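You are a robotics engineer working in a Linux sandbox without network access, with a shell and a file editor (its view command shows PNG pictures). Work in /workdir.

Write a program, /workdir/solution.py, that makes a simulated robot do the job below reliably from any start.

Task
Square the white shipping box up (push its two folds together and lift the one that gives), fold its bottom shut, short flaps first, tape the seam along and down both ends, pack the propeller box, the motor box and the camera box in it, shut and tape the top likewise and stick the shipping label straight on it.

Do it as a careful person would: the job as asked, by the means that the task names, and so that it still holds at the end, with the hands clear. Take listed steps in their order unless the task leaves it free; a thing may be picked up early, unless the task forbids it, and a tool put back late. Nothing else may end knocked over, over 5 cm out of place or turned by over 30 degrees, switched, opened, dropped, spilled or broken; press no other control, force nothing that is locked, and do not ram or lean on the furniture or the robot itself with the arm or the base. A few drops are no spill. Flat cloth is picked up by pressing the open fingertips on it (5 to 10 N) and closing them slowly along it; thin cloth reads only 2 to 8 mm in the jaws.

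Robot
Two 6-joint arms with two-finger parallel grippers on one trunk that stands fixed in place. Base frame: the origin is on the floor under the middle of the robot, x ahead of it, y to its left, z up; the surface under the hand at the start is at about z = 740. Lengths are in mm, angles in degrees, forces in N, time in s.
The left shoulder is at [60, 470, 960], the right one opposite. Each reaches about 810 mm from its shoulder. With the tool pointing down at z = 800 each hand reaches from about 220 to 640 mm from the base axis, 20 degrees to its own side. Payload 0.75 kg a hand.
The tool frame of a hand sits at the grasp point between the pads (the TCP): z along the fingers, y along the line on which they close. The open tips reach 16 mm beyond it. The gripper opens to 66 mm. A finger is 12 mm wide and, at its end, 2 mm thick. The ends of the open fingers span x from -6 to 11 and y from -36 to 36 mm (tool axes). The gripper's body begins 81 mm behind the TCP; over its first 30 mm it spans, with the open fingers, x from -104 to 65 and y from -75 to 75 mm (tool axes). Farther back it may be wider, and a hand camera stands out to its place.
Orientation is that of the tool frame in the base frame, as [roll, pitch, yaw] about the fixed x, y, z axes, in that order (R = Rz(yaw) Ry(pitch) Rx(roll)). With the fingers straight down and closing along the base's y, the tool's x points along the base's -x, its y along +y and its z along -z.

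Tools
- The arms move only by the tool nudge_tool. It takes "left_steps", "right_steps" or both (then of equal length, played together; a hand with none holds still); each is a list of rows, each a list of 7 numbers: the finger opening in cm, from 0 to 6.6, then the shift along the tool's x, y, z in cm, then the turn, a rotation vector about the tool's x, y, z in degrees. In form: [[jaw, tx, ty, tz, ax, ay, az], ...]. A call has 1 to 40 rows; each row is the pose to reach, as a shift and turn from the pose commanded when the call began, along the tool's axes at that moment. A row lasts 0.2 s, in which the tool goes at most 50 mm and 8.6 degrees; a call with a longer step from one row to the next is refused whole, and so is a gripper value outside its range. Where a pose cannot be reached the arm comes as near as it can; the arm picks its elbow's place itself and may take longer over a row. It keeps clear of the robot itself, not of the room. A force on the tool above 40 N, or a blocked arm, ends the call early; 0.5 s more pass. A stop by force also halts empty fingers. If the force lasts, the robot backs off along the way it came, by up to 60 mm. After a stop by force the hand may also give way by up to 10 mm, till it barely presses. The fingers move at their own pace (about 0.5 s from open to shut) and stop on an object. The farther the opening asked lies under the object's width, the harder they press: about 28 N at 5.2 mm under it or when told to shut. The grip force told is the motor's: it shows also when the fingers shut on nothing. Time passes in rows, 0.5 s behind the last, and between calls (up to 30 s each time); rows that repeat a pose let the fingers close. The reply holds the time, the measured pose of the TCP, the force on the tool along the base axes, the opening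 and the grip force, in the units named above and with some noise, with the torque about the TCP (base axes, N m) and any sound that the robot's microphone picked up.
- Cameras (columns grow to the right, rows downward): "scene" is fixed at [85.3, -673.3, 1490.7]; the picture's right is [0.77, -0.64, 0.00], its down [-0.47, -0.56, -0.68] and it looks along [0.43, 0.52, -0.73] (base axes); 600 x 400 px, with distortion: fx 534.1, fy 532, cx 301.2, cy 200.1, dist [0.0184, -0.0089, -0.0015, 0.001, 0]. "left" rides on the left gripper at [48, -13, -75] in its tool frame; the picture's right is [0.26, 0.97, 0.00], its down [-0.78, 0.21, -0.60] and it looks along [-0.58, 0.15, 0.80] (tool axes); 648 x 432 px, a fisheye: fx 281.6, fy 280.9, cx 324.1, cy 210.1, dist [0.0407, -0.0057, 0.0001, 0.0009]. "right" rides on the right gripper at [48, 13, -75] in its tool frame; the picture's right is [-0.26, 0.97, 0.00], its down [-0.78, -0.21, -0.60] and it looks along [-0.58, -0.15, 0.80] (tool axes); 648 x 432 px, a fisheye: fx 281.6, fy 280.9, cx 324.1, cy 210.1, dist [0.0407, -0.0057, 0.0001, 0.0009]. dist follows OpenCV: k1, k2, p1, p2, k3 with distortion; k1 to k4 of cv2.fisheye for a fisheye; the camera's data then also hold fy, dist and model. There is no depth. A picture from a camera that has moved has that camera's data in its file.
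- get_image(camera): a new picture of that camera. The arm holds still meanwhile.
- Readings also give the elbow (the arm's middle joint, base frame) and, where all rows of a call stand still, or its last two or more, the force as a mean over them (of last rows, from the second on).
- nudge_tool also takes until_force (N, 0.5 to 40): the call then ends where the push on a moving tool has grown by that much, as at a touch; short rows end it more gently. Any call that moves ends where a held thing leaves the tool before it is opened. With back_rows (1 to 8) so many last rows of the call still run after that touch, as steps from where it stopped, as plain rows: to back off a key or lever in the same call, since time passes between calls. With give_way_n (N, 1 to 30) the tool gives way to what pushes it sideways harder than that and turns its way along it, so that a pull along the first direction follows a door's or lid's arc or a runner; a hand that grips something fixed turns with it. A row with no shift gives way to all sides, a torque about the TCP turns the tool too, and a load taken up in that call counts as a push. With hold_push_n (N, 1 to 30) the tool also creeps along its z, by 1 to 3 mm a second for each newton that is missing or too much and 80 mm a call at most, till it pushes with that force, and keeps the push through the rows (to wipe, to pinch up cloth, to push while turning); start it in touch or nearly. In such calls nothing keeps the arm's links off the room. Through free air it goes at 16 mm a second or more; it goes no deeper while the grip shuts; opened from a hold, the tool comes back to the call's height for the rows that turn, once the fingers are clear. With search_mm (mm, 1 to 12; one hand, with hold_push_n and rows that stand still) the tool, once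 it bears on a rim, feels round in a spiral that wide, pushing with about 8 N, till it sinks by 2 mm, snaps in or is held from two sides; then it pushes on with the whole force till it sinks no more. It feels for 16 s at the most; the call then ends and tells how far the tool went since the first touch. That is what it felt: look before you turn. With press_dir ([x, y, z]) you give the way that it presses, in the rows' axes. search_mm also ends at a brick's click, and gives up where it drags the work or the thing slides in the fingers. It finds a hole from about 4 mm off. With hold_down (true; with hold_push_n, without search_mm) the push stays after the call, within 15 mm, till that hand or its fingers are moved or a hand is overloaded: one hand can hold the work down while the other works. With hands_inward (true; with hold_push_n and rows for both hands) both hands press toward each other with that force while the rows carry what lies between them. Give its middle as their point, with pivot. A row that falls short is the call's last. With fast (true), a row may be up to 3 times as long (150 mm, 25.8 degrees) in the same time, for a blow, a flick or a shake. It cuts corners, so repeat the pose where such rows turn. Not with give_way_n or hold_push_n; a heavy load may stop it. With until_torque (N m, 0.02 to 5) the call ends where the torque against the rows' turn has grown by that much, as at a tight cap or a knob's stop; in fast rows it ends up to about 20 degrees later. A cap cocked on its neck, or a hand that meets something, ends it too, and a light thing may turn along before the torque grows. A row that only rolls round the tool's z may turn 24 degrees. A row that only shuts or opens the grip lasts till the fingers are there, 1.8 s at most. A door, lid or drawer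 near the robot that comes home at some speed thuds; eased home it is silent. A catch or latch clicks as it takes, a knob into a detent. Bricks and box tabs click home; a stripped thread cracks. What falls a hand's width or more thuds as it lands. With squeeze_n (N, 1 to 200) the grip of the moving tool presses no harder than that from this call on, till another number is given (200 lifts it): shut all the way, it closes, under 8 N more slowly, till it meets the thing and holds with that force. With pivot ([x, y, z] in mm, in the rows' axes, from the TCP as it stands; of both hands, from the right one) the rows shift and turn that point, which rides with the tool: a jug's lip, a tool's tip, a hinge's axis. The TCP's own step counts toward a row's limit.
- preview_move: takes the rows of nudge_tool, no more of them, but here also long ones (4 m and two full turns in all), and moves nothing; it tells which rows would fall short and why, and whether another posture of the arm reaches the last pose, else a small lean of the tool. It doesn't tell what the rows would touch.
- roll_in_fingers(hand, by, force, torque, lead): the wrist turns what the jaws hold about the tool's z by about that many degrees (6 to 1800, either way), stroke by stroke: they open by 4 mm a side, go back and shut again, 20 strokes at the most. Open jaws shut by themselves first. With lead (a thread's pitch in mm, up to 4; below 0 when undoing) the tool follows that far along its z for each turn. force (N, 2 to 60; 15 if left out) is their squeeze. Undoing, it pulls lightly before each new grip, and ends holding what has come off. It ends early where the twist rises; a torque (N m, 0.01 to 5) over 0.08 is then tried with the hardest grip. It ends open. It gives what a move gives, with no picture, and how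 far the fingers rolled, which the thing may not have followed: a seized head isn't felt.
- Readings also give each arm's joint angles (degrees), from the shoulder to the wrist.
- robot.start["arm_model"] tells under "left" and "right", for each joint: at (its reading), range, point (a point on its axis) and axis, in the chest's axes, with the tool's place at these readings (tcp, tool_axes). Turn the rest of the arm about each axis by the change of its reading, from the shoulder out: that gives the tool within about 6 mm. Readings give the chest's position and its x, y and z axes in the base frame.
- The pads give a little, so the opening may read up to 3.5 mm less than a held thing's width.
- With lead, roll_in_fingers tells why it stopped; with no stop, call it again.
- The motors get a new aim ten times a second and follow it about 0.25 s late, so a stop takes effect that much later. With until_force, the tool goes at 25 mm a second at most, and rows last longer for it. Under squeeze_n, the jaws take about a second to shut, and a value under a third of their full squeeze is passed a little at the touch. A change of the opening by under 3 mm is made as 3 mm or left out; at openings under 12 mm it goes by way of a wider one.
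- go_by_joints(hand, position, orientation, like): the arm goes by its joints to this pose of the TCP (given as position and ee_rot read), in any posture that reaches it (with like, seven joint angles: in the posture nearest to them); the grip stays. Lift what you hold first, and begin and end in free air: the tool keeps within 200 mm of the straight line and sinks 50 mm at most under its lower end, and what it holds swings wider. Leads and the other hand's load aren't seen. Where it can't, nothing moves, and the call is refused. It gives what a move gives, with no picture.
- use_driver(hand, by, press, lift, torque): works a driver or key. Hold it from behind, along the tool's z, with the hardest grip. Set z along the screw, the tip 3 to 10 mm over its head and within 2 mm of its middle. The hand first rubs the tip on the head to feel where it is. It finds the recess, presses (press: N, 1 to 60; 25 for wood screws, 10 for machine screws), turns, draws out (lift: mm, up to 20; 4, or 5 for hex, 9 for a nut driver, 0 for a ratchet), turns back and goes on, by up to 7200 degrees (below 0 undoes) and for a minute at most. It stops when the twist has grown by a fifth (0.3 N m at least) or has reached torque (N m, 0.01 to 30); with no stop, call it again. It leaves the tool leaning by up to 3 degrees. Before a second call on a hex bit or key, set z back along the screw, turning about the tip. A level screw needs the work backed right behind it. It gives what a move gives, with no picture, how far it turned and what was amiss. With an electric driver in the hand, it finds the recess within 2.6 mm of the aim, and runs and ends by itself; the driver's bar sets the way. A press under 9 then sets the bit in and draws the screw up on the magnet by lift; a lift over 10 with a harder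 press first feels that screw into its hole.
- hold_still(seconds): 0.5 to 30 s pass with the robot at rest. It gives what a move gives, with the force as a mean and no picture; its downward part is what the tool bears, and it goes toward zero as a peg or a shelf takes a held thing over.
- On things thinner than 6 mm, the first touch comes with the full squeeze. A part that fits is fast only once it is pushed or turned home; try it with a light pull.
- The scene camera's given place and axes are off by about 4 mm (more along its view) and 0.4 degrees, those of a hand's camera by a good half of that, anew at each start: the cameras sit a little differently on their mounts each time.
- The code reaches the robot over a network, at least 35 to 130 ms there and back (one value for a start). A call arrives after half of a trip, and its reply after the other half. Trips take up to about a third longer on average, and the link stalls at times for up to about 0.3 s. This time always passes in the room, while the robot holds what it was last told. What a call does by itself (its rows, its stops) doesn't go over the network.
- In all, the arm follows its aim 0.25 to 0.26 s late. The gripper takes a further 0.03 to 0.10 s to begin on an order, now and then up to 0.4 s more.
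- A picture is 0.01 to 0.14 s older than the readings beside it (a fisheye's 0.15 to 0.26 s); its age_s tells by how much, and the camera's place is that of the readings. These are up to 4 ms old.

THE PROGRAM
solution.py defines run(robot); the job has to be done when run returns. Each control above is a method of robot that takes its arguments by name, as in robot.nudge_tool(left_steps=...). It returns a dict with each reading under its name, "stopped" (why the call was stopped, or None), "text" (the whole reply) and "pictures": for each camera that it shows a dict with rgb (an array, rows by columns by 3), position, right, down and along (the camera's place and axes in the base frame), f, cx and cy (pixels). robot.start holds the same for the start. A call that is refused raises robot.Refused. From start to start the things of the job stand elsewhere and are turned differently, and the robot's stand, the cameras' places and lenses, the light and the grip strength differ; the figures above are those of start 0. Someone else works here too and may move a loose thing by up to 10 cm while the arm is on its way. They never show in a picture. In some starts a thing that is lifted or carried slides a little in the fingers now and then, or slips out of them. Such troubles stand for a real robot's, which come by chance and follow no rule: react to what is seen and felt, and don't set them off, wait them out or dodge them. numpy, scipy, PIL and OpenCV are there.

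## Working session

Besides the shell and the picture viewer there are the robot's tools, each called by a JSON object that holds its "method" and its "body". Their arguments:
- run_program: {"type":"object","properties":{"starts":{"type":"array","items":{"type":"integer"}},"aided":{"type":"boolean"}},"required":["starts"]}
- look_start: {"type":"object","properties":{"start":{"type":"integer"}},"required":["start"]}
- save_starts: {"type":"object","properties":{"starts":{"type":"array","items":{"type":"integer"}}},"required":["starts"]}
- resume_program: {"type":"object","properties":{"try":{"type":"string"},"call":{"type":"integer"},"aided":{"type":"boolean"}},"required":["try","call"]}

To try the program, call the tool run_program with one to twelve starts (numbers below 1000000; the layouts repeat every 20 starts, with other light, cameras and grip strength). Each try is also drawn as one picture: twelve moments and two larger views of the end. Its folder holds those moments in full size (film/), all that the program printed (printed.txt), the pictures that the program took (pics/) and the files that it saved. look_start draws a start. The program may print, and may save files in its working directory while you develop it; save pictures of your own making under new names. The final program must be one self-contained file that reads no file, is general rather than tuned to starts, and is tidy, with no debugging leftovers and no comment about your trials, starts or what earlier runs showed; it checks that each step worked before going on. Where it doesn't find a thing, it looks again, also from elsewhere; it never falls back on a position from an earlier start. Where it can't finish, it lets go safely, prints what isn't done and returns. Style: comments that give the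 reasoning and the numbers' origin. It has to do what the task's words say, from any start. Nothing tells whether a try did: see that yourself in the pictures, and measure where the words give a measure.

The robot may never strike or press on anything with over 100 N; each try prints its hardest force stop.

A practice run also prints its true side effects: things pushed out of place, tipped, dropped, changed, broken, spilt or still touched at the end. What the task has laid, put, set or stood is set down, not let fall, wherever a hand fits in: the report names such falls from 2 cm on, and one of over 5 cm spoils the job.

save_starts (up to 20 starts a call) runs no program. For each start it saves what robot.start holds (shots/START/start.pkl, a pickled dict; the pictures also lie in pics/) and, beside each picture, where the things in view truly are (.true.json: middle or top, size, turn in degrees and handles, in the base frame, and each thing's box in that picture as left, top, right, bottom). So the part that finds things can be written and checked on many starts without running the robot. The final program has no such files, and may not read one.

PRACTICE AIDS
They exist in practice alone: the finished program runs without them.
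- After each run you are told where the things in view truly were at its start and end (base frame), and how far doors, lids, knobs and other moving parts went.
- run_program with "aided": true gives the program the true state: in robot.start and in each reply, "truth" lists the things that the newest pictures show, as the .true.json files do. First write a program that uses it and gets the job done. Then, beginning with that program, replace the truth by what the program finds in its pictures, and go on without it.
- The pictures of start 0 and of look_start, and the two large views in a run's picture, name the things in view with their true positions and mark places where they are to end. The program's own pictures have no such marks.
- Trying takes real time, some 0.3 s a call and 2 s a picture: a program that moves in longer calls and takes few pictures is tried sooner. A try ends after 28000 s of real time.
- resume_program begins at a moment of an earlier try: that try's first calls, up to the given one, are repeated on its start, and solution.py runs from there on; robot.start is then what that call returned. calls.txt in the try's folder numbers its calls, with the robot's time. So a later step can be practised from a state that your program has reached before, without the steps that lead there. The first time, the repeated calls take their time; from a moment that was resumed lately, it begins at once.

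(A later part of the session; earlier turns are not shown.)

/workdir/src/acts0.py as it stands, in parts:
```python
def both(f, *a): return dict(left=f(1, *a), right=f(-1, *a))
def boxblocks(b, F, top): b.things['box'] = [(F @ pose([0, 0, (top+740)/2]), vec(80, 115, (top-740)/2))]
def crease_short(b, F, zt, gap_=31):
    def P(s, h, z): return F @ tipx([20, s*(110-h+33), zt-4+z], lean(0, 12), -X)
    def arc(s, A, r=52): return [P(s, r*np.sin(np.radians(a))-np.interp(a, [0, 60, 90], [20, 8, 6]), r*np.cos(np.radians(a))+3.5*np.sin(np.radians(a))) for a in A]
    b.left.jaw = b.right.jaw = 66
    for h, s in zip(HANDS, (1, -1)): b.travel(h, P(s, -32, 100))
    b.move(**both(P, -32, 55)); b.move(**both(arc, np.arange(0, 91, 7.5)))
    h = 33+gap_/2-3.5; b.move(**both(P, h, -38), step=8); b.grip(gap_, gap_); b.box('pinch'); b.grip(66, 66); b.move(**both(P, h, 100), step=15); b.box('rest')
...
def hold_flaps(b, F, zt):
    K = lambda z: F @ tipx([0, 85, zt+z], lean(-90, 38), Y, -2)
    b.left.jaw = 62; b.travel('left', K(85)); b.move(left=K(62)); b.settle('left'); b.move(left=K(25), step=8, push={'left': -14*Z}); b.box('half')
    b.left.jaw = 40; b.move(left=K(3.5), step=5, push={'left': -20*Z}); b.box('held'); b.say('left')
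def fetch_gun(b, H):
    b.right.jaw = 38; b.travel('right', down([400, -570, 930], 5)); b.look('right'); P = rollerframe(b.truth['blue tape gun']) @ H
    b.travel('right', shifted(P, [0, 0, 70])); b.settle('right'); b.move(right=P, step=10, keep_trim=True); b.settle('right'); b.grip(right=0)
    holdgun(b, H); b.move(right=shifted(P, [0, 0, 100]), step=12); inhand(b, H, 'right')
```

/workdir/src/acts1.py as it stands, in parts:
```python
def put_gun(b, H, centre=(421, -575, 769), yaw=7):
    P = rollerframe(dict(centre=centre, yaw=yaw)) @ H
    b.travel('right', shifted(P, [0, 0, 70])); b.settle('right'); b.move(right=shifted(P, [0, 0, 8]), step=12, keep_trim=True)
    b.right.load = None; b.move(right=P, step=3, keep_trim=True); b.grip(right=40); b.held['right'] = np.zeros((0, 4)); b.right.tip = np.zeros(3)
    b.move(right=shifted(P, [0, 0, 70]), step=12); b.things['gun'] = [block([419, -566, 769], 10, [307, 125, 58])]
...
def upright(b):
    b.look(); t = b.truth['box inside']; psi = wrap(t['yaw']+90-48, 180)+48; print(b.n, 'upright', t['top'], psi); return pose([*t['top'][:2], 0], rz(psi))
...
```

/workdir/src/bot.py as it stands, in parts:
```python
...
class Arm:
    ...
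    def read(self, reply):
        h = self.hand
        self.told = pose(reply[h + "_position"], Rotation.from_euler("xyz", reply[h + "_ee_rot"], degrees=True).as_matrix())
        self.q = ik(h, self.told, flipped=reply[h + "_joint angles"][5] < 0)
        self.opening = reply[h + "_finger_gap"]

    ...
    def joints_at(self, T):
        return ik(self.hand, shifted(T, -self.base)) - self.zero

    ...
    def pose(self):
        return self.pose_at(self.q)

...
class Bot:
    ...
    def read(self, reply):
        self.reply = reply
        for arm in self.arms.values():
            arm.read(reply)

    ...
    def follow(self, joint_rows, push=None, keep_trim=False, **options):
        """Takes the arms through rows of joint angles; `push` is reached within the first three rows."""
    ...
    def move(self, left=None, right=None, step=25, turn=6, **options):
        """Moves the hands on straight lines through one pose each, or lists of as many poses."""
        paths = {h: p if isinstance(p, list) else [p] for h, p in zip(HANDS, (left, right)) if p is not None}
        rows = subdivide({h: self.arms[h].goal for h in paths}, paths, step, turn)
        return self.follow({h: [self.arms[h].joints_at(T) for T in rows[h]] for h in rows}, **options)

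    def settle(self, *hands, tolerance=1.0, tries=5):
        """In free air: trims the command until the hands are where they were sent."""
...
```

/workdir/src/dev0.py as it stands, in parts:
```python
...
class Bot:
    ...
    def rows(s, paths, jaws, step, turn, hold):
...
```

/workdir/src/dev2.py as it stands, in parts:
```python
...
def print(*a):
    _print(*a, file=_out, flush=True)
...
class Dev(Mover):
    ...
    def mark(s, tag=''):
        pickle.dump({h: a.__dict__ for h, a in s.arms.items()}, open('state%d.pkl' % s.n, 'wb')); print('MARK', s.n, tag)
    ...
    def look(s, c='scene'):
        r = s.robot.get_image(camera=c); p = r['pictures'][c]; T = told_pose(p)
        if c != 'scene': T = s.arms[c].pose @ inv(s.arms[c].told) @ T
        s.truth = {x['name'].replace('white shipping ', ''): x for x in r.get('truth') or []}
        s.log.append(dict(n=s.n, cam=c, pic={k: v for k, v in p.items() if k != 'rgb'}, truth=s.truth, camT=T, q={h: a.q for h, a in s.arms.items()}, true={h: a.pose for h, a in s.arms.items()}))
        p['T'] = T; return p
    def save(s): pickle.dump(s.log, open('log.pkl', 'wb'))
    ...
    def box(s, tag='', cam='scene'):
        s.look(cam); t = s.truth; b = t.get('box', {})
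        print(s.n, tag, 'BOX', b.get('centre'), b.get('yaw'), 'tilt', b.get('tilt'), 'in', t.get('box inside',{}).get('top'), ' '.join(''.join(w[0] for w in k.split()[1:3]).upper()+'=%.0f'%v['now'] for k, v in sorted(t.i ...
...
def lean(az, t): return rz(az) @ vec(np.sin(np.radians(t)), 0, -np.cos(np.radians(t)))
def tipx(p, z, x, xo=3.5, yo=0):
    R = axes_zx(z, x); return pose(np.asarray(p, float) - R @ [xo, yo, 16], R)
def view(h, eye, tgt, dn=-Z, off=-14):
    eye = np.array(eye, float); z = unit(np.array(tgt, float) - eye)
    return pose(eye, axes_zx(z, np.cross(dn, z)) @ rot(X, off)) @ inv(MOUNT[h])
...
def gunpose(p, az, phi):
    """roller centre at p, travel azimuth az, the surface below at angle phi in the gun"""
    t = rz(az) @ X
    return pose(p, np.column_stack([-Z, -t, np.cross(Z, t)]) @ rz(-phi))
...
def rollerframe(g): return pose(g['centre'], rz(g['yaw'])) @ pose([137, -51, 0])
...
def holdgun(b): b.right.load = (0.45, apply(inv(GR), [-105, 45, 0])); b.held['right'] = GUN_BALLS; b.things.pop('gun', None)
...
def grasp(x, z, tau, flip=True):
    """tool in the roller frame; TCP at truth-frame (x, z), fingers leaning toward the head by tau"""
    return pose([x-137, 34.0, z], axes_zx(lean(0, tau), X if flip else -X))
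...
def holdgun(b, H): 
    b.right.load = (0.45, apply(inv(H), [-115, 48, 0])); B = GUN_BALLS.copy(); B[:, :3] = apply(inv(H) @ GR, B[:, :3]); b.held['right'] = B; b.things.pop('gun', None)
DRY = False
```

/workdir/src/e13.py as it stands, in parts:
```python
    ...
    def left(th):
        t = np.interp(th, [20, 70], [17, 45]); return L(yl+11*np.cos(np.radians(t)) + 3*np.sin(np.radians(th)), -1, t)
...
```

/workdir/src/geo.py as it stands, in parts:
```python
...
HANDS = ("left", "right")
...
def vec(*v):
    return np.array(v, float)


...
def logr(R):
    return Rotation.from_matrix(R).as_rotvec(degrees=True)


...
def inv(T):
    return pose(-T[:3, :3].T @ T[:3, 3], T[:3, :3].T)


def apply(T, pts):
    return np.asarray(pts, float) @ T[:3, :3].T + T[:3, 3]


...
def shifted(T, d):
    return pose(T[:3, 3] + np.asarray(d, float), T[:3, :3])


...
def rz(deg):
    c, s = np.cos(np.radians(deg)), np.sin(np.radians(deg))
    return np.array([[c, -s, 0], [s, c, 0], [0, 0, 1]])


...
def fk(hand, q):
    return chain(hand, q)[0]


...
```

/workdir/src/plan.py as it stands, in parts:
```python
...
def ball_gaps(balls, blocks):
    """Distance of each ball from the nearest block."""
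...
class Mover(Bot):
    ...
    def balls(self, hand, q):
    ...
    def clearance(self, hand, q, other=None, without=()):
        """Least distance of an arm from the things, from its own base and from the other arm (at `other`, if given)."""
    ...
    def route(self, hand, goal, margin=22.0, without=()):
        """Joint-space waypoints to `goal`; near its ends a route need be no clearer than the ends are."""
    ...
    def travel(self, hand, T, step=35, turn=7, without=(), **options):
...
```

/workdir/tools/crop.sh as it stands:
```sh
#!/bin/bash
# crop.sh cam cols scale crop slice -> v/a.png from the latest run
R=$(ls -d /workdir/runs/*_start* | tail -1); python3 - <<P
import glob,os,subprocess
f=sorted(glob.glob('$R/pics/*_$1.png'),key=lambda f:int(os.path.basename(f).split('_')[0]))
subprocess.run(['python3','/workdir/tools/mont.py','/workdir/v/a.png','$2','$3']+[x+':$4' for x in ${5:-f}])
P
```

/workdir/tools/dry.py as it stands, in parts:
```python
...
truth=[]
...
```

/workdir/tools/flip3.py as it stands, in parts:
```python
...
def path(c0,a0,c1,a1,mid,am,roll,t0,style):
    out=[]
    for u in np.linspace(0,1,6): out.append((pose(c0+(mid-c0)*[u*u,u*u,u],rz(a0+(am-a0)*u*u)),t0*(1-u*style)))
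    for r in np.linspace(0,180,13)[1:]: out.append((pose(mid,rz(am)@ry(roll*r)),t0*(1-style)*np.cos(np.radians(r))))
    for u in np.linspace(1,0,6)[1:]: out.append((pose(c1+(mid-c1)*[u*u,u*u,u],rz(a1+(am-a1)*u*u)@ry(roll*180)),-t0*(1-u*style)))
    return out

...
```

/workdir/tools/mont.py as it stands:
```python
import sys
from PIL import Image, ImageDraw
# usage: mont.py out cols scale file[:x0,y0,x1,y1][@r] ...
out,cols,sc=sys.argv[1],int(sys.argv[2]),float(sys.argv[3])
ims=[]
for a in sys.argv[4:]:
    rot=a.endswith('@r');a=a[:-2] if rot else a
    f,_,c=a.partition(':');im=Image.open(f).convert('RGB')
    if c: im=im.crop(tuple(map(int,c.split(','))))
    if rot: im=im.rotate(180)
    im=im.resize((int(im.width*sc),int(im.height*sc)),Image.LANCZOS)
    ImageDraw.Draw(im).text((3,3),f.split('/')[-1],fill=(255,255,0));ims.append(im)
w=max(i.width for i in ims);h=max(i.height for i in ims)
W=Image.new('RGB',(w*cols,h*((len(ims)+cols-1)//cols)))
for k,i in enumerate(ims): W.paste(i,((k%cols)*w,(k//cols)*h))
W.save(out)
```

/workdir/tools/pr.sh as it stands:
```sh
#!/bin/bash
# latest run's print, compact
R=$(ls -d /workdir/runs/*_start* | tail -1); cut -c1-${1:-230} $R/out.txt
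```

```bash
cd /workdir && cat > src/acts2.py <<'E'
def fold_long(b, F, zt, a0=0):
    def S(s, a, r=60, out=0):   # s=+1: left hand on the +x flap
        a_ = np.radians(a); off = np.interp(a, [-35, 0, 60, 90], [11, 8, 6, 3.5]) + out
        p = vec(s*(75 - r*np.sin(a_) + off*np.cos(a_)), 0, zt + r*np.cos(a_) + off*np.sin(a_))
        az = 215 if s > 0 else 35
        return F @ tipx(p, lean(az, np.interp(a, [-35, 0, 90], [52, 42, 52])), -rz(az) @ X, 0)
    def Fo(s, a): return F[:3, :3] @ (np.interp(a, [-30, 0, 30, 90], [0, 4, 7, 9]) * vec(-s*np.cos(np.radians(a)), 0, -np.sin(np.radians(a))))
    b.left.jaw = b.right.jaw = 0; b.left.tip = b.right.tip = vec(3.5, 0, 16)
    for h, s in zip(HANDS, (1, -1)): b.travel(h, S(s, a0, 62, out=24))
    b.move(**both(S, a0, 60, 3))
    for top in (20, 55, 92):
        A = np.linspace(a0, top, 7); b.move(left=[S(1, a) for a in A], right=[S(-1, a) for a in A], push={'left': Fo(1, top), 'right': Fo(-1, top)}); b.box(top); a0 = top
    A = np.arange(90, 19, -10); b.move(left=[S(1, a) for a in A], right=[S(-1, a) for a in A]); b.box('rest')
def tape(b, F, zt, H0):
    R = F[:3, :3]; b.right.tip = inv(H0)[:3, 3]
    def G(y, z, pitch, x=0): return F @ gunpose([x, y, zt+z], 90, -pitch) @ H0
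    def rep(tag):
        b.box(tag); N = inv(F) @ b.right.pose @ inv(H0); print('      grip', N[:3, 3]-[0, 0, zt], 'clear', b.clearance('right', b.right.q, None, ['box']))
    b.travel('right', G(-150, -55, -10)); b.settle('right'); b.move(right=G(-133, -55, -10), step=5, keep_trim=True); rep('near')
    P = {'right': R @ vec(0, 7, 0)}; b.move(right=[G(-122, -55, -10)]*3, push=P, keep_trim=True); rep('press')
    b.move(right=G(-122, 0, -5), step=5, push={'right': R @ vec(0, 7, 3)}, keep_trim=True); rep('up')
    for a in (30, 60, 90):
        n = vec(0, -np.cos(np.radians(a)), np.sin(np.radians(a))); p = vec(0, -112, 1.5) + 12*n
        b.move(right=G(p[1], p[2], -5+a/4), step=4, turn=3, push={'right': R @ (-6*n + 3*np.cross(n, X))}, keep_trim=True, wait=0)
    rep('corner'); P = {'right': R @ vec(0, 3, -6)}
    b.move(right=G(-50, 14, 30), step=5, turn=3, push=P, keep_trim=True); rep('top'); b.mark('top')
    b.move(left=shifted(b.left.goal, [0, 0, 25]), step=8); b.left.jaw = 30
    K2 = lambda z: F @ tipx([62, -10, zt+z], lean(180, 48), X, -2)
    b.travel('left', K2(40)); b.move(left=K2(3.5), step=8, push={'left': -20*Z})
    b.move(right=G(106, 14, 60), step=6, turn=3, push=P, keep_trim=True); rep('edge')
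    for a in (30, 60, 90):
        n = vec(0, np.sin(np.radians(a)), np.cos(np.radians(a))); p = vec(0, 112, 1.5) + 12*n
        b.move(right=G(p[1], p[2], 60), step=4, turn=3, push={'right': R @ (-6*n + 3*np.cross(n, X))}, wait=0, keep_trim=True)
    b.move(right=G(122, -55, 60), step=5, push={'right': R @ vec(0, -7, -3)}, keep_trim=True); rep('down')
    b.move(right=G(145, -55, 50), step=6); b.move(right=G(165, 40, 35), step=10); rep('snap')
    b.move(left=shifted(b.left.goal, [0, 0, 60]), step=12)
E
cat > src/e36.py <<'E'
def run(robot):
    b = Dev(robot, state=('051_start10', 404)); F = pose([333, -18, 0], rz(47)); zt = 844.5; H = grasp(-44, 4, 35)
    b.things['box'] = [(F @ pose([0, 0, 830]), vec(120, 115, 90))]
    crease_short(b, F, zt, 26); b.mark('creased'); b.things['box'] = [(F @ pose([0, 0, 825]), vec(112, 115, 85))]
    fold_long(b, F, zt, -32); b.mark('folded'); boxblocks(b, F, zt+55)
    fetch_gun(b, H); b.mark('gun')
    if not DRY: F = upright(b) if 'box inside' in b.truth else F
    hold_flaps(b, F, zt); boxblocks(b, F, zt+4.5); b.mark('held')
    tape(b, F, zt, H); put_gun(b, H); b.look('right'); b.look(); b.mark('taped'); b.save()
E
./b.sh src/geo.py src/bot.py src/plan.py src/dev2.py src/acts0.py src/acts1.py src/acts2.py src/e36.py && V=1 python3 tools/dry.py runs/046_start10
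```

```text
built 699
MARK 414 creased
MARK 425 folded
432  roller off [   0.5    1.5 -100. ] turn [-0.  -0.   0.6] tcp [-44.2 -16.5 104. ] gap 65.9 0.1
MARK 432 gun
438  l [-73.  18. 116.  64.  22. -78.]
MARK 438 held
      grip [   0. -133.  -55.] clear 31.500000000000227
      grip [   0. -122.  -55.] clear 31.500000000000114
      grip [   0. -122.    0.] clear 86.5
      grip [   0.  -112.    13.5] clear 71.5335078905774
      grip [ -0. -50.  14.] clear -25.983387340871737
MARK 451 top
      grip [  0. 106.  14.] clear -1.4577310164178954
      grip [ -0. 122. -55.] clear -12.803061034349469
      grip [ -0. 165.  40.] clear 27.19049716556387
MARK 474 taped

left [ -74.    9.   57.  -71.   22. -120.] [-30.  52. 120.  64.  87. 114.]
right [ -35.   -6.   37.  -74.   13. -139.] [101.  64. 146. 115.  83.  86.]
```

```bash
cd /workdir && cat >> src/dev2.py <<'E'
def near(b, h, without=('box',)):
    B = b.balls(h, b.arms[h].q); m = HANDS[h == 'left']; O = b.balls(m, b.arms[m].q); out = []
    for name, g in b.things.items():
        if name not in without:
            d = ball_gaps(B, g); k = d.argmin()
            if d[k] < 25: out.append('%s:%.0f(b%d)' % (name, d[k], k))
    d = np.linalg.norm(B[:, None, :3]-O[None, :, :3], axis=2)-B[:, 3:]-O[:, 3]; i, j = np.unravel_index(d.argmin(), d.shape)
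    if d.min() < 40: out.append('mate:%.0f(b%d/b%d)' % (d.min(), i, j))
    return ' '.join(out)
E
sed -i "s/'clear', b.clearance('right', b.right.q, None, \['box'\]))/near(b, 'right'))/" src/acts2.py; ./b.sh src/geo.py src/bot.py src/plan.py src/dev2.py src/acts0.py src/acts1.py src/acts2.py src/e36.py && V=1 python3 tools/dry.py runs/046_start10
```

```text
built 708
MARK 414 creased
MARK 425 folded
432  roller off [   0.5    1.5 -100. ] turn [-0.  -0.   0.6] tcp [-44.2 -16.5 104. ] gap 65.9 0.1
MARK 432 gun
438  l [-73.  18. 116.  64.  22. -78.]
MARK 438 held
      grip [   0. -133.  -55.] 
      grip [   0. -122.  -55.] 
      grip [   0. -122.    0.] 
      grip [   0.  -112.    13.5] 
      grip [ -0. -50.  14.] mate:-14(b16/b9)
MARK 451 top
      grip [  0. 106.  14.] room:-1(b12)
      grip [ -0. 122. -55.] room:-13(b12)
      grip [ -0. 165.  40.] 
MARK 474 taped

left [ -74.    9.   57.  -71.   22. -120.] [-30.  52. 120.  64.  87. 114.]
right [ -35.   -6.   37.  -74.   13. -139.] [101.  64. 146. 115.  83.  86.]
```

```bash
cd /workdir && sed -i "s/G(-50, 14, 30)/G(-65, 14, 22)/" src/acts2.py; ./b.sh src/geo.py src/bot.py src/plan.py src/dev2.py src/acts0.py src/acts1.py src/acts2.py src/e36.py && V=1 python3 tools/dry.py runs/046_start10 | grep mate
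```

```text
built 708
      grip [  0. -65.  14.] mate:25(b16/b9)
```

{"method": "resume_program", "body": {"try": "051_start10", "call": 404, "aided": true}}

```text
start 10: the program ran to its end; ended at 913 s after 83 calls; force stops 0; side effects: none; picture: runs/052_start10/film.png
truly, at the start (base frame, mm): white shipping box middle [383.0, -180.0, 742.0], turned -90.0 degrees; propeller box middle [393.0, 55.0, 755.0], turned -88.0 degrees; white shipping box inside top [338.0, -180.0, 818.0], turned -90.0 degrees; motor box middle [300.0, 5.0, 760.0], turned -86.0 degrees; camera box middle [284.0, 125.0, 757.0], turned -41.0 degrees; shipping label middle [515.0, 85.0, 815.0], turned -90.0 degrees; white shipping box back wall middle [383.0, -330.0, 751.0], turned to 178.0 degrees (shut 90.0, open 0.0); white shipping box back bottom flap middle [294.0, -330.0, 751.0], turned to 0.0 degrees (shut 90.0, open 0.0); white shipping box back top flap middle [472.0, -330.0, 751.0], turned to 0.0 degrees (shut 90.0, open 0.0); white shipping box left wall middle [383.0, -145.0, 748.0], turned to 2.0 degrees (shut 90.0, open 0.0); white shipping box front bottom flap middle [294.0, -180.0, 742.0], turned to 0.0 degrees (shut 90.0, open 0.0); white shipping box front top flap middle [472.0, -180.0, 742.0], turned to 0.0 degrees (shut 90.0, open 0.0); white shipping box left bottom flap middle [298.0, -145.0, 748.0], turned to 0.0 degrees (shut 90.0, open 0.0); white shipping box left top flap middle [468.0, -145.0, 748.0], turned to 0.0 degrees (shut 90.0, open 0.0); blue tape gun middle [419.0, -566.0, 769.0], turned 10.0 degrees; label feeder middle [541.0, 85.0, 777.0], turned -90.0 degrees
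truly, at the end (base frame, mm): white shipping box middle [281.0, -81.0, 792.0], turned 137.0 degrees; shipping label middle [515.0, 85.0, 815.0], turned -90.0 degrees; white shipping box back top flap middle [360.0, 4.0, 843.0], turned to 90.1 degrees (shut 90.0, open 0.0); white shipping box back wall middle [386.0, 32.0, 792.0], turned to 90.3 degrees (shut 90.0, open 0.0); white shipping box right top flap middle [280.0, 26.0, 839.0], turned to 90.0 degrees (shut 90.0, open 0.0); white shipping box front top flap middle [307.0, -53.0, 843.0], turned to 90.3 degrees (shut 90.0, open 0.0); white shipping box back bottom flap middle [360.0, 4.0, 742.0], turned to 90.0 degrees (shut 90.0, open 0.0); white shipping box left wall middle [415.0, -101.0, 792.0], turned to 89.7 degrees (shut 90.0, open 0.0); white shipping box right wall middle [252.0, 52.0, 792.0], turned to 89.7 degrees (shut 90.0, open 0.0); white shipping box front bottom flap middle [307.0, -53.0, 742.0], turned to 90.0 degrees (shut 90.0, open 0.0); label feeder middle [541.0, 85.0, 777.0], turned -90.0 degrees; blue tape gun middle [497.0, -377.0, 769.0], turned 107.0 degrees
truly, parts that move: white shipping box back wall turns from 90 (shut) to 0 (open) degrees: 178 at the start, 90.3 to 178 on the way, 90.3 at the end; white shipping box back bottom flap turns from 90 (shut) to 0 (open) degrees: 0 at the start, 0 to 90.1 on the way, 90 at the end; white shipping box back top flap turns from 90 (shut) to 0 (open) degrees: 0 at the start, -66 to 90.3 on the way, 90.1 at the end; white shipping box left wall turns from 90 (shut) to 0 (open) degrees: 2 at the start, 2 to 89.7 on the way, 89.7 at the end; white shipping box front bottom flap turns from 90 (shut) to 0 (open) degrees: 0 at the start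, 0 to 90.1 on the way, 90 at the end; white shipping box front top flap turns from 90 (shut) to 0 (open) degrees: 0 at the start, -65.7 to 90.3 on the way, 90.3 at the end; white shipping box left bottom flap turns from 90 (shut) to 0 (open) degrees: 0 at the start, 0 to 89.8 on the way, 89.7 at the end; white shipping box left top flap turns from 90 (shut) to 0 (open) degrees: 0 at the start, 0 to 147.5 on the way, 90 at the end
```

```bash
cd /workdir && tools/pr.sh 200; tools/crop.sh scene 5 1.0 140,60,460,340 "f[-20:]"
```

```text
call 410 STOP stopped in row 2 (right hand): the held thing left the tool; the commanded pose is now the measured one []
call 412 STOP stopped (left hand): the held thing left the tool; the commanded pose is now the measured one ['stopped (left hand): the held thing left the tool; the commanded pose is now the measured 
413 pinch BOX [283.0, -77.0, 792.0] 137.0 tilt 90 in None BB=90 BT=-32 BW=92 FB=90 FT=-32 LB=90 LT=148 LW=88 RT=147 RW=88
416 rest BOX [282.0, -77.0, 792.0] 137.0 tilt 90 in None BB=90 BT=-32 BW=92 FB=90 FT=-32 LB=90 LT=84 RT=83 RW=88
MARK 416 creased
421 20 BOX [280.0, -77.0, 792.0] 136.0 tilt 90 in None BB=90 BT=17 BW=91 FB=90 FT=19 LB=90 LT=84 RT=83 RW=89
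423 55 BOX [279.0, -76.0, 792.0] 136.0 tilt 90 in None BB=90 BT=52 BW=90 FB=90 FT=58 LB=90 LT=88 RT=87 RW=90
425 92 BOX [279.0, -76.0, 792.0] 136.0 tilt 90 in None BB=90 BT=90 BW=90 FB=90 FT=90 LT=90 RT=90 RW=90
427 rest BOX [279.0, -76.0, 792.0] 136.0 tilt 90 in None BB=90 BT=47 BW=90 FB=90 FT=47 LB=90 LT=87 RT=87 RW=90
MARK 427 folded
440  roller off [ 0.3 -0.9 -1.6] turn [-0.1  0.5 -0.3] tcp [-44.5 -16.9   4.2] gap 21.6 32.1
MARK 440 gun
447 half BOX [279.0, -76.0, 792.0] 136.0 tilt 90 in None BB=90 BT=72 BW=90 FB=90 FT=75 LT=89 LW=90 RT=89 RW=90
449 held BOX [279.0, -78.0, 792.0] 136.0 tilt 90 in None BB=90 BT=90 BW=90 FB=90 FT=90 LT=90 LW=90 RT=90 RW=90
449  l p [263.1  49.  861.9] err [0.6 1.3 2.5] [-0.  -0.1  0.2] F [-3.  8. 24.] gap 39.2
MARK 449 held
454 near BOX [279.0, -78.0, 792.0] 136.0 tilt 90 in None BB=90 BT=90 BW=90 FB=90 FT=90 LT=90 LW=90 RT=90 RW=90
      grip [   0.  -133.6  -53.5] 
call 455 STOP  ['heard: rip']
456 press BOX [279.0, -78.0, 792.0] 136.0 tilt 90 in None BB=90 BT=90 BW=90 FB=90 FT=90 LT=90 LW=90 RT=90 RW=90
      grip [   0.4 -124.   -53.1] 
call 457 STOP  ['heard: snap, rip, rip']
458 up BOX [279.0, -78.0, 792.0] 136.0 tilt 90 in None BB=90 BT=90 BW=90 FB=90 FT=90 LT=90 LW=90 RT=90 RW=90
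      grip [   0.5 -119.1    8.2] 
462 corner BOX [279.0, -78.0, 792.0] 136.0 tilt 90 in None BB=90 BT=90 BW=90 FB=90 FT=90 LT=90 LW=90 RT=90 RW=90
      grip [  -3.6 -112.2   10. ] 
call 463 STOP  ['heard: rip, rip']
464 top BOX [279.0, -78.0, 792.0] 136.0 tilt 90 in None BB=90 BT=90 BW=90 FB=90 FT=90 LT=90 LW=90 RT=90 RW=90
      grip [ -1.2 -61.5  14.5] mate:38(b4/b9)
MARK 464 top
call 468 STOP  ['heard: rip, rip, rip, rip, rip, rip']
470 edge BOX [279.0, -78.0, 792.0] 136.0 tilt 90 in None BB=90 BT=90 BW=90 FB=90 FT=90 LT=90 LW=90 RT=90 RW=90
      grip [ -2.7 111.7  11.7] room:-4(b12)
call 471 STOP  ['heard: rip']
475 down BOX [281.0, -80.0, 792.0] 137.0 tilt 90 in None BB=90 BT=90 BW=90 FB=90 FT=90 LT=90 LW=90 RT=90 RW=90
      grip [  9.5 130.4 -14.3] room:-24(b12)
478 snap BOX [281.0, -81.0, 792.0] 137.0 tilt 90 in None BB=90 BT=90 BW=90 FB=90 FT=90 LW=90 RT=90 RW=90
      grip [ -2.  164.5  32.4] 
call 480 STOP stopped in row 37 (right hand): the held thing left the tool; the commanded pose is now the measured one ['heard: snap']
MARK 487 taped
```

View /workdir/v/a.png

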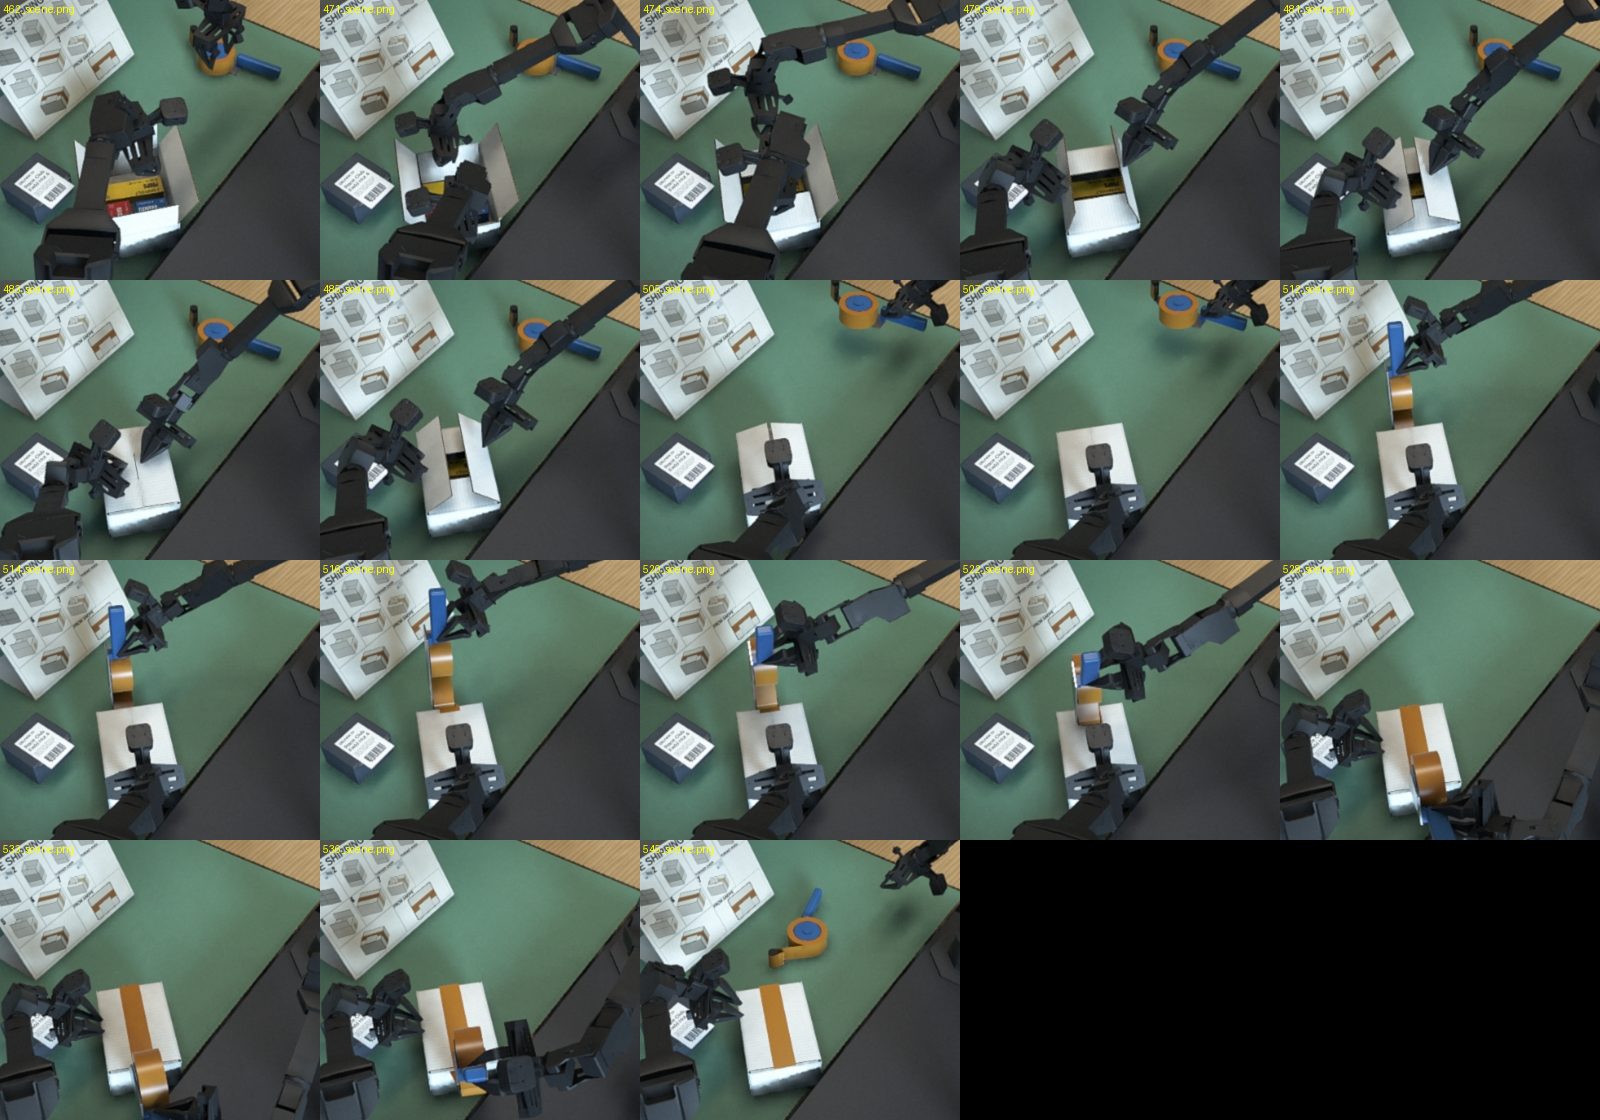

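```bash
cd /workdir && cat > tools/gunlog.py <<'E'
import sys,pickle,numpy as np
G={}; exec(open('/workdir/src/geo.py').read(),G); globals().update(G)
np.set_printoptions(precision=1,suppress=True,linewidth=200)
for e in pickle.load(open(sys.argv[1]+'/log.pkl','rb')):
    g=e['truth'].get('blue tape gun')
    if g:
        I=inv(e['true']['right']); print(e['n'],e['cam'],apply(I,g['centre']),apply(I,g['handles'][0]),g.get('tilt'),e['q']['right'].round())
E
python3 tools/gunlog.py runs/052_start10; sed -n 470,482p runs/052_start10/calls.txt | cut -c1-250; python3 tools/mont.py v/a.png 1 1.0 runs/052_start10/film.png; python3 -c "
from PIL import Image; im=Image.open('/workdir/runs/052_start10/film.png'); print(im.size); w,h=im.size; im.crop((0,int(h*0.55),w,h)).save('/workdir/v/a.png')"
```

```text
429 right [-23.9  -7.7 161.3] [ 69.1 -26.7 162.1] 0 [-17.   4. 111.  -0.  65. -23.]
440 right [ 33.9 -16.7  29.3] [-43.    0.4 -25.5] 2 [-35.  -2. 141.  60.  25.  86.]
447 scene [ 33.3 -16.7  29.2] [-42.3   0.3 -25.7] 1 [-35.  -2. 140.  60.  25.  86.]
449 scene [ 33.3 -16.6  28.6] [-42.3   0.2 -26.3] 1 [-35.  -2. 140.  60.  25.  86.]
454 scene [ 31.8 -16.7  29.9] [-43.8   0.5 -25.2] 91 [ 30.  11. 113.  84.  19. -87.]
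456 scene [ 31.8 -17.7  29.8] [-43.7   1.4 -24.8] 91 [ 31.  10. 114.  85.  18. -87.]
458 scene [ 30.6 -16.7  29.6] [-44.8   2.6 -26.2] 92 [ 36.   3. 110.  46.  17. -48.]
462 scene [ 31.7 -18.   29. ] [-44.1   2.  -25. ] 90 [ 56.   2. 109. -51.  22.  40.]
464 scene [ 32.1 -17.7  29.7] [-43.5   1.3 -25.1] 91 [ 67.   5. 105. -62.  32.  51.]
470 scene [ 32.9 -17.   29.5] [-43.3   1.1 -24.5] 90 [100.  53.  47. -73.  80.  33.]
475 scene [ 29.9 -21.8  25.9] [-46.1   9.3 -22.3] 89 [102.  61.  40. -77.  80.  33.]
478 scene [ 35.5 -14.4  28. ] [-45.   -4.  -22.6] 88 [ 97.  42.  49. -60.  73.  40.]
486 right [  76.5 -204.   142.9] [ 104.1 -115.3  161.9] 0 [-36.   4. 142.  76.  23.  68.]
487 scene [  76.5 -204.   142.9] [ 104.1 -115.3  161.9] 0 [-36.   4. 142.  76.  23.  68.]
470 880.1 s get_image
471 881.5 s nudge_tool
472 882.5 s nudge_tool
473 883.5 s nudge_tool
474 886.7 s nudge_tool
475 886.9 s get_image
476 888.5 s nudge_tool
477 891.9 s nudge_tool
478 891.9 s get_image
479 893.8 s nudge_tool
480 902.5 s nudge_tool
481 903.3 s go_by_joints
482 907.9 s nudge_tool
(1280, 1000)
```

View /workdir/v/a.png

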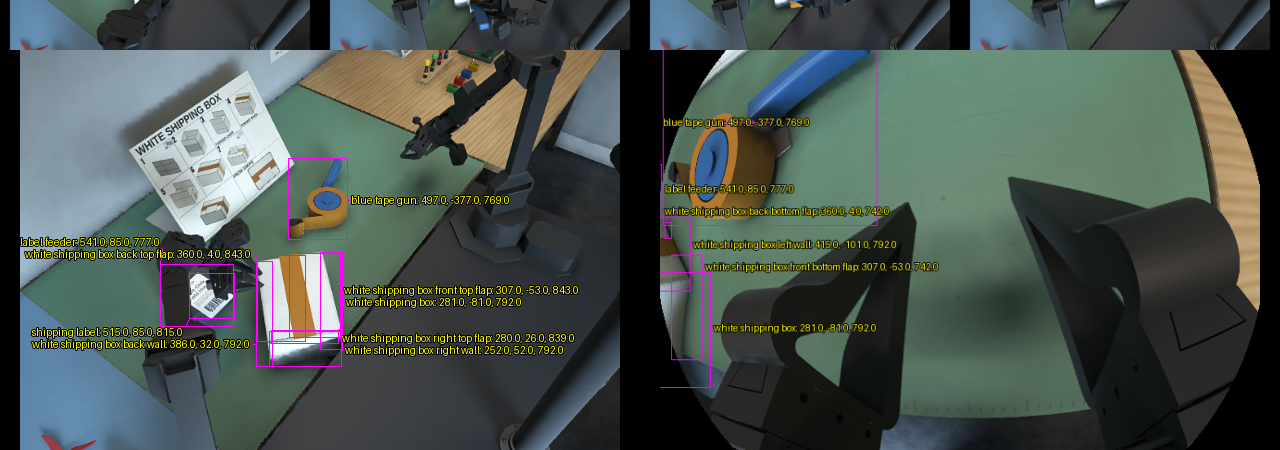

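```bash
cd /workdir && cat >> src/dev2.py <<'E'
def preview(b, h, poses):
    a = b.arms[h]; rows = []
    for T in poses:
        D = inv(a.cmd) @ fk(h, a.joints_at(T)); rows.append([a.jaw/10, *(D[:3, 3]/10).tolist(), *logr(D[:3, :3]).tolist()])
    r = b.robot.r.preview_move(**{h+'_steps': rows}); b.robot.n += 1; return r['text'] if isinstance(r, dict) else r
E
cat > src/e37.py <<'E'
def run(robot):
    b = Dev(robot, state=('052_start10', 464)); F = pose([332, -22, 0], rz(46.5)); zt = 844.5; H0 = grasp(-44, 4, 35); holdgun(b, H0); boxblocks(b, F, zt+4.5)
    R = F[:3, :3]
    def G(y, z, pitch, x=0): return F @ gunpose([x, y, zt+z], 90, -pitch) @ H0
    def rep(tag):
        b.box(tag); N = inv(F) @ b.right.pose @ inv(H0); print('      grip', N[:3, 3]-[0, 0, zt], near(b, 'right'), b.right.q.round())
    P = {'right': R @ vec(0, 3, -6)}
    b.move(left=shifted(b.left.goal, [0, 0, 25]), step=8); b.left.jaw = 30
    K2 = lambda z: F @ tipx([62, -10, zt+z], lean(180, 48), X, -2)
    b.travel('left', K2(40)); b.move(left=K2(3.5), step=8, push={'left': -20*Z})
    b.move(right=G(106, 14, 48), step=6, turn=3, push=P, keep_trim=True); rep('edge')
    if not DRY:
        for p in (60, 48): print(p, preview(b, 'right', [G(122, 5, p), G(122, -15, p), G(122, -35, p), G(122, -55, p)])[:900])
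    for a in (30, 60, 90):
        n = vec(0, np.sin(np.radians(a)), np.cos(np.radians(a))); p = vec(0, 112, 1.5) + 12*n
        b.move(right=G(p[1], p[2], 48), step=4, turn=3, push={'right': R @ (-6*n + 3*np.cross(n, X))}, wait=0, keep_trim=True)
    rep('corner')
    for z in (-25, -55): b.move(right=G(122, z, 48), step=5, push={'right': R @ vec(0, -7, -3)}, keep_trim=True); rep('down')
    b.mark('down')
    for y, z, p in ((140, -55, 48), (145, -30, 40), (150, -10, 30), (155, 10, 25), (160, 30, 25), (160, 50, 25), (160, 80, 25)):
        b.move(right=G(y, z, p), step=8); rep('off %d %d' % (y, z))
    b.mark('off')
    b.move(left=shifted(b.left.goal, [0, 0, 60]), step=12)
    P = rollerframe(dict(centre=(421, -575, 769), yaw=7)) @ H0; path = b.route('right', b.right.joints_at(shifted(P, [0, 0, 70])))
    for q0, q1 in zip(path, path[1:]):
        n = int(np.abs(q1-q0).max()/20)+1
        for k in range(n):
            b.follow({'right': [q0+(q1-q0)*(k+u)/n for u in np.linspace(0, 1, 7)[1:]]}); b.look(); g = b.truth.get('blue tape gun')
            print(b.n, b.right.pose[:3, 3], near(b, 'right', ()), g and apply(inv(b.right.pose), g['centre']), b.right.opening)
    put_gun(b, H0); b.travel('right', view('right', apply(F, [0, -290, 930]), apply(F, [0, -110, 810]))); b.look('right'); b.look(); b.mark('taped'); b.save()
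E
./b.sh src/geo.py src/bot.py src/plan.py src/dev2.py src/acts0.py src/acts1.py src/acts2.py src/e37.py && V=1 python3 tools/dry.py runs/046_start10
```

```text
built 734Traceback (most recent call last):
  File "/workdir/tools/dry.py", line 29, in <module>
    G['DRY']=True; G['run'](Fake())
                   ~~~~~~~~^^^^^^^^
  File "<string>", line 734, in run
  File "<string>", line 439, in travel
GiveUp: the right arm cannot reach [ 495. -178.  867.] [ 15.  74.  31.  70. 116.  50.]
```

```bash
cd /workdir && python3 - <<'E'
import re
s=open('src/e37.py').read()
s=s.replace("view('right', apply(F, [0, -290, 930]), apply(F, [0, -110, 810]))","view('right', apply(F, [-90, -240, 920]), apply(F, [0, -110, 810]))")
open('src/e37.py','w').write(s)
E
./b.sh src/geo.py src/bot.py src/plan.py src/dev2.py src/acts0.py src/acts1.py src/acts2.py src/e37.py && V=1 python3 tools/dry.py runs/046_start10 | cut -c1-150 | grep -v '^4.. \['
```

```text
built 734
      grip [ -0. 106.  14.]  [ 97.  42.  59. -69.  74.  42.]
      grip [  0.  124.    1.5] room:16(b12) [ 98.  46.  54. -69.  76.  41.]
      grip [ -0. 122. -25.] room:18(b12) [ 98.  48.  57. -70.  74.  45.]
      grip [ -0. 122. -55.] room:8(b30) [ 98.  50.  59. -71.  73.  49.]
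MARK 478 down
      grip [  0. 140. -55.] room:-4(b30) [ 99.  53.  52. -70.  75.  46.]
      grip [ -0. 145. -30.] room:8(b29) [ 98.  44.  59. -66.  70.  49.]
      grip [ -0. 150. -10.] room:12(b27) [ 95.  35.  67. -62.  64.  54.]
      grip [  0. 155.  10.] room:16(b27) [ 93.  31.  69. -59.  61.  54.]
      grip [ -0. 160.  30.]  [ 94.  31.  65. -58.  64.  50.]
      grip [ -0. 160.  50.]  [ 94.  30.  62. -56.  66.  47.]
      grip [ -0. 160.  80.]  [ 94.  30.  56. -54.  69.  42.]
MARK 492 off
501 [ 288.     7.7 1085.1]  [ 159.6 -650.1  103.4] 22.0
503 [ 302.8  -23.6 1094.7]  [  -6.6 -649.    66.6] 22.0
505 [ 347.1  -74.4 1061.4]  [-130.8 -568.6   50.2] 22.0
507 [ 380.9 -130.6 1031.6]  [-233.  -462.6   29.1] 22.0
509 [ 441.4 -230.5  983.3] mate:40(b28/b15) [-312.1 -261.2   -5. ] 22.0
511 [ 470.  -349.8  938.8]  [-276.6  -75.6    4.1] 22.0
513 [ 469.5 -414.5  916.1]  [-221.8  -13.1   22.7] 22.0
515 [ 442.  -513.1  880. ]  [-112.1   24.3   59. ] 22.0
517 [ 380.7 -595.7  843.5]  [ -6.3 -14.1  86.6] 22.0
519 [ 379.4 -596.9  842.9]  [ -4
left [-73.  13.  55. -43.  22. -75.] [-40.  53. 116.  61.  87. 111.]
right [-35.   4.  52. -71.  22.  19.] [ 99.  53. 143. 113.  79.  68.]
```

{"method": "resume_program", "body": {"try": "052_start10", "call": 464, "aided": true}}

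```text
start 10: the program ran to its end; ended at 947 s after 68 calls; force stops 1, the hardest at 40 N; side effects: none; picture: runs/053_start10/film.png
truly, at the start (base frame, mm): white shipping box middle [383.0, -180.0, 742.0], turned -90.0 degrees; propeller box middle [393.0, 55.0, 755.0], turned -88.0 degrees; white shipping box inside top [338.0, -180.0, 818.0], turned -90.0 degrees; motor box middle [300.0, 5.0, 760.0], turned -86.0 degrees; camera box middle [284.0, 125.0, 757.0], turned -41.0 degrees; shipping label middle [515.0, 85.0, 815.0], turned -90.0 degrees; white shipping box back wall middle [383.0, -330.0, 751.0], turned to 178.0 degrees (shut 90.0, open 0.0); white shipping box back bottom flap middle [294.0, -330.0, 751.0], turned to 0.0 degrees (shut 90.0, open 0.0); white shipping box back top flap middle [472.0, -330.0, 751.0], turned to 0.0 degrees (shut 90.0, open 0.0); white shipping box left wall middle [383.0, -145.0, 748.0], turned to 2.0 degrees (shut 90.0, open 0.0); white shipping box front bottom flap middle [294.0, -180.0, 742.0], turned to 0.0 degrees (shut 90.0, open 0.0); white shipping box front top flap middle [472.0, -180.0, 742.0], turned to 0.0 degrees (shut 90.0, open 0.0); white shipping box left bottom flap middle [298.0, -145.0, 748.0], turned to 0.0 degrees (shut 90.0, open 0.0); white shipping box left top flap middle [468.0, -145.0, 748.0], turned to 0.0 degrees (shut 90.0, open 0.0); blue tape gun middle [419.0, -566.0, 769.0], turned 10.0 degrees; label feeder middle [541.0, 85.0, 777.0], turned -90.0 degrees
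truly, at the end (base frame, mm): white shipping box middle [279.0, -78.0, 792.0], turned 136.0 degrees; propeller box middle [364.0, -50.0, 762.0], turned 45.0 degrees; white shipping box inside top [332.0, -23.0, 748.0], turned 136.0 degrees; motor box middle [347.0, 19.0, 766.0], turned -43.0 degrees; camera box middle [290.0, -31.0, 763.0], turned -134.0 degrees; shipping label middle [515.0, 85.0, 815.0], turned -90.0 degrees; white shipping box left wall middle [413.0, -99.0, 792.0], turned to 89.6 degrees (shut 90.0, open 0.0); white shipping box left top flap middle [385.0, -73.0, 839.0], turned to 90.0 degrees (shut 90.0, open 0.0); white shipping box back top flap middle [358.0, 6.0, 843.0], turned to 90.2 degrees (shut 90.0, open 0.0); white shipping box left bottom flap middle [385.0, -73.0, 745.0], turned to 89.7 degrees (shut 90.0, open 0.0); white shipping box front top flap middle [306.0, -51.0, 843.0], turned to 90.3 degrees (shut 90.0, open 0.0); white shipping box right top flap middle [279.0, 29.0, 839.0], turned to 90.0 degrees (shut 90.0, open 0.0); white shipping box back wall middle [385.0, 34.0, 792.0], turned to 90.4 degrees (shut 90.0, open 0.0); white shipping box front bottom flap middle [306.0, -51.0, 742.0], turned to 90.0 degrees (shut 90.0, open 0.0); white shipping box back bottom flap middle [358.0, 6.0, 742.0], turned to 90.0 degrees (shut 90.0, open 0.0); white shipping box right wall middle [251.0, 55.0, 792.0], turned to 89.6 degrees (shut 90.0, open 0.0)
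truly, parts that move: white shipping box back wall turns from 90 (shut) to 0 (open) degrees: 178 at the start, 90.3 to 178 on the way, 90.4 at the end; white shipping box back bottom flap turns from 90 (shut) to 0 (open) degrees: 0 at the start, 0 to 90.1 on the way, 90 at the end; white shipping box back top flap turns from 90 (shut) to 0 (open) degrees: 0 at the start, -31.7 to 90.3 on the way, 90.2 at the end; white shipping box left wall turns from 90 (shut) to 0 (open) degrees: 2 at the start, 2 to 89.7 on the way, 89.6 at the end; white shipping box front bottom flap turns from 90 (shut) to 0 (open) degrees: 0 at the start, 0 to 90.1 on the way, 90 at the end; white shipping box front top flap turns from 90 (shut) to 0 (open) degrees: 0 at the start, -31.7 to 90.3 on the way, 90.3 at the end; white shipping box left bottom flap turns from 90 (shut) to 0 (open) degrees: 0 at the start, 0 to 89.7 on the way, 89.7 at the end; white shipping box left top flap turns from 90 (shut) to 0 (open) degrees: 0 at the start, 0 to 147.5 on the way, 90 at the end
```

```bash
cd /workdir && tools/pr.sh 330 | sed 's/BB=90.*RW=90//' ; tools/crop.sh scene 5 0.8 130,60,560,400 "f[-24:-9]"
```

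```text
call 468 STOP  ['heard: rip, rip, rip, rip, rip']
470 edge BOX [279.0, -78.0, 792.0] 136.0 tilt 90 in [332.0, -23.0, 748.0] 
      grip [ -4.  110.5  12.7]  [ 97.  41.  60. -68.  74.  42.]
60 every row is in reach
48 every row is in reach
476 corner BOX [279.0, -78.0, 792.0] 136.0 tilt 90 in [332.0, -23.0, 748.0] 
      grip [  1.5 122.    8.3] room:19(b12) [ 98.  46.  54. -69.  75.  41.]
478 down BOX [279.0, -78.0, 792.0] 136.0 tilt 90 in [332.0, -23.0, 748.0] 
      grip [ 11.4 122.8   7.1] room:15(b12) [ 98.  46.  57. -72.  74.  43.]
480 down BOX [279.0, -78.0, 792.0] 136.0 tilt 90 in [332.0, -23.0, 748.0] 
      grip [ 18.3 131.8  -0.6] room:11(b12) [ 99.  46.  58. -74.  72.  46.]
MARK 480 down
482 off 140 -55 BOX [279.0, -78.0, 792.0] 136.0 tilt 90 in [332.0, -23.0, 748.0] 
      grip [ -4.1 141.  -61.2] room:-9(b30) [ 99.  54.  52. -69.  75.  46.]
call 483 STOP stopped in row 4 (right hand): the force on the tool passed its limit at 40 N (the readings are from after the []
485 off 145 -30 BOX [279.0, -78.0, 792.0] 136.0 tilt 90 in [332.0, -23.0, 748.0] 
      grip [ -5.6 135.7 -76.8] room:-10(b26) [ 99.  53.  55. -68.  73.  48.]
487 off 150 -10 BOX [279.0, -78.0, 792.0] 136.0 tilt 90 in [332.0, -23.0, 748.0] 
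      grip [ -0.4 151.4 -12.2] room:11(b27) [ 95.  35.  68. -62.  63.  54.]
489 off 155 10 BOX [279.0, -78.0, 792.0] 136.0 tilt 90 in [332.0, -23.0, 748.0] 
      grip [ -0.3 155.4   8.4] room:15(b27) [ 93.  31.  69. -59.  61.  54.]
491 off 160 30 BOX [279.0, -78.0, 792.0] 136.0 tilt 90 in [332.0, -23.0, 748.0] 
      grip [ -1.8 160.3  27.1]  [ 94.  31.  65. -57.  64.  50.]
493 off 160 50 BOX [279.0, -78.0, 792.0] 136.0 tilt 90 in [332.0, -23.0, 748.0] 
      grip [ -1.5 162.3  48. ]  [ 94.  31.  62. -56.  66.  47.]
495 off 160 80 BOX [279.0, -78.0, 792.0] 136.0 tilt 90 in [332.0, -23.0, 748.0] 
      grip [ -0.6 161.4  76.8]  [ 94.  31.  56. -54.  69.  42.]
MARK 495 off
498 [ 180.5  117.6 1099.5]  [ 33.6 -16.5  27.1] 21.6
500 [ 237.    74.5 1085.1]  [ 33.8 -17.   27.1] 21.6
call 501 STOP  ['heard: snap']
502 [ 271.2   35.1 1079.8]  [ 33.1 -17.1  26.5] 21.6
504 [ 294.    -2.8 1085.3]  [ 32.8 -16.9  27.1] 21.6
506 [ 303.9  -23.1 1093. ]  [ 33.2 -17.   26.9] 21.6
508 [ 360.   -92.3 1049.5]  [ 32.5 -16.7  26.6] 21.6
510 [ 398.8 -170.3 1011.4]  [ 33.  -16.3  26.2] 21.6
512 [ 413.  -219.3  991.6]  [ 33.5 -16.2  26.4] 21.6
514 [ 414.  -222.5  989.3]  [ 32.6 -16.3  26.3] 21.6
516 [ 456.3 -342.4  940.7]  [ 33.4 -16.3  26.5] 21.6
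518 [ 451.3 -471.6  893. ]  [ 34.  -16.5  26. ] 21.6
520 [ 384.7 -590.6  842.9]  [ 34.7 -16.6  26.5] 21.6
522 [ 378.1 -595.5  840.4]  [ 34.1 -16.3  26.6] 21.6
524 [ 378.4 -597.6  841.8]  [ 35.  -16.5  26.4] 21.6
MARK 532 taped
```

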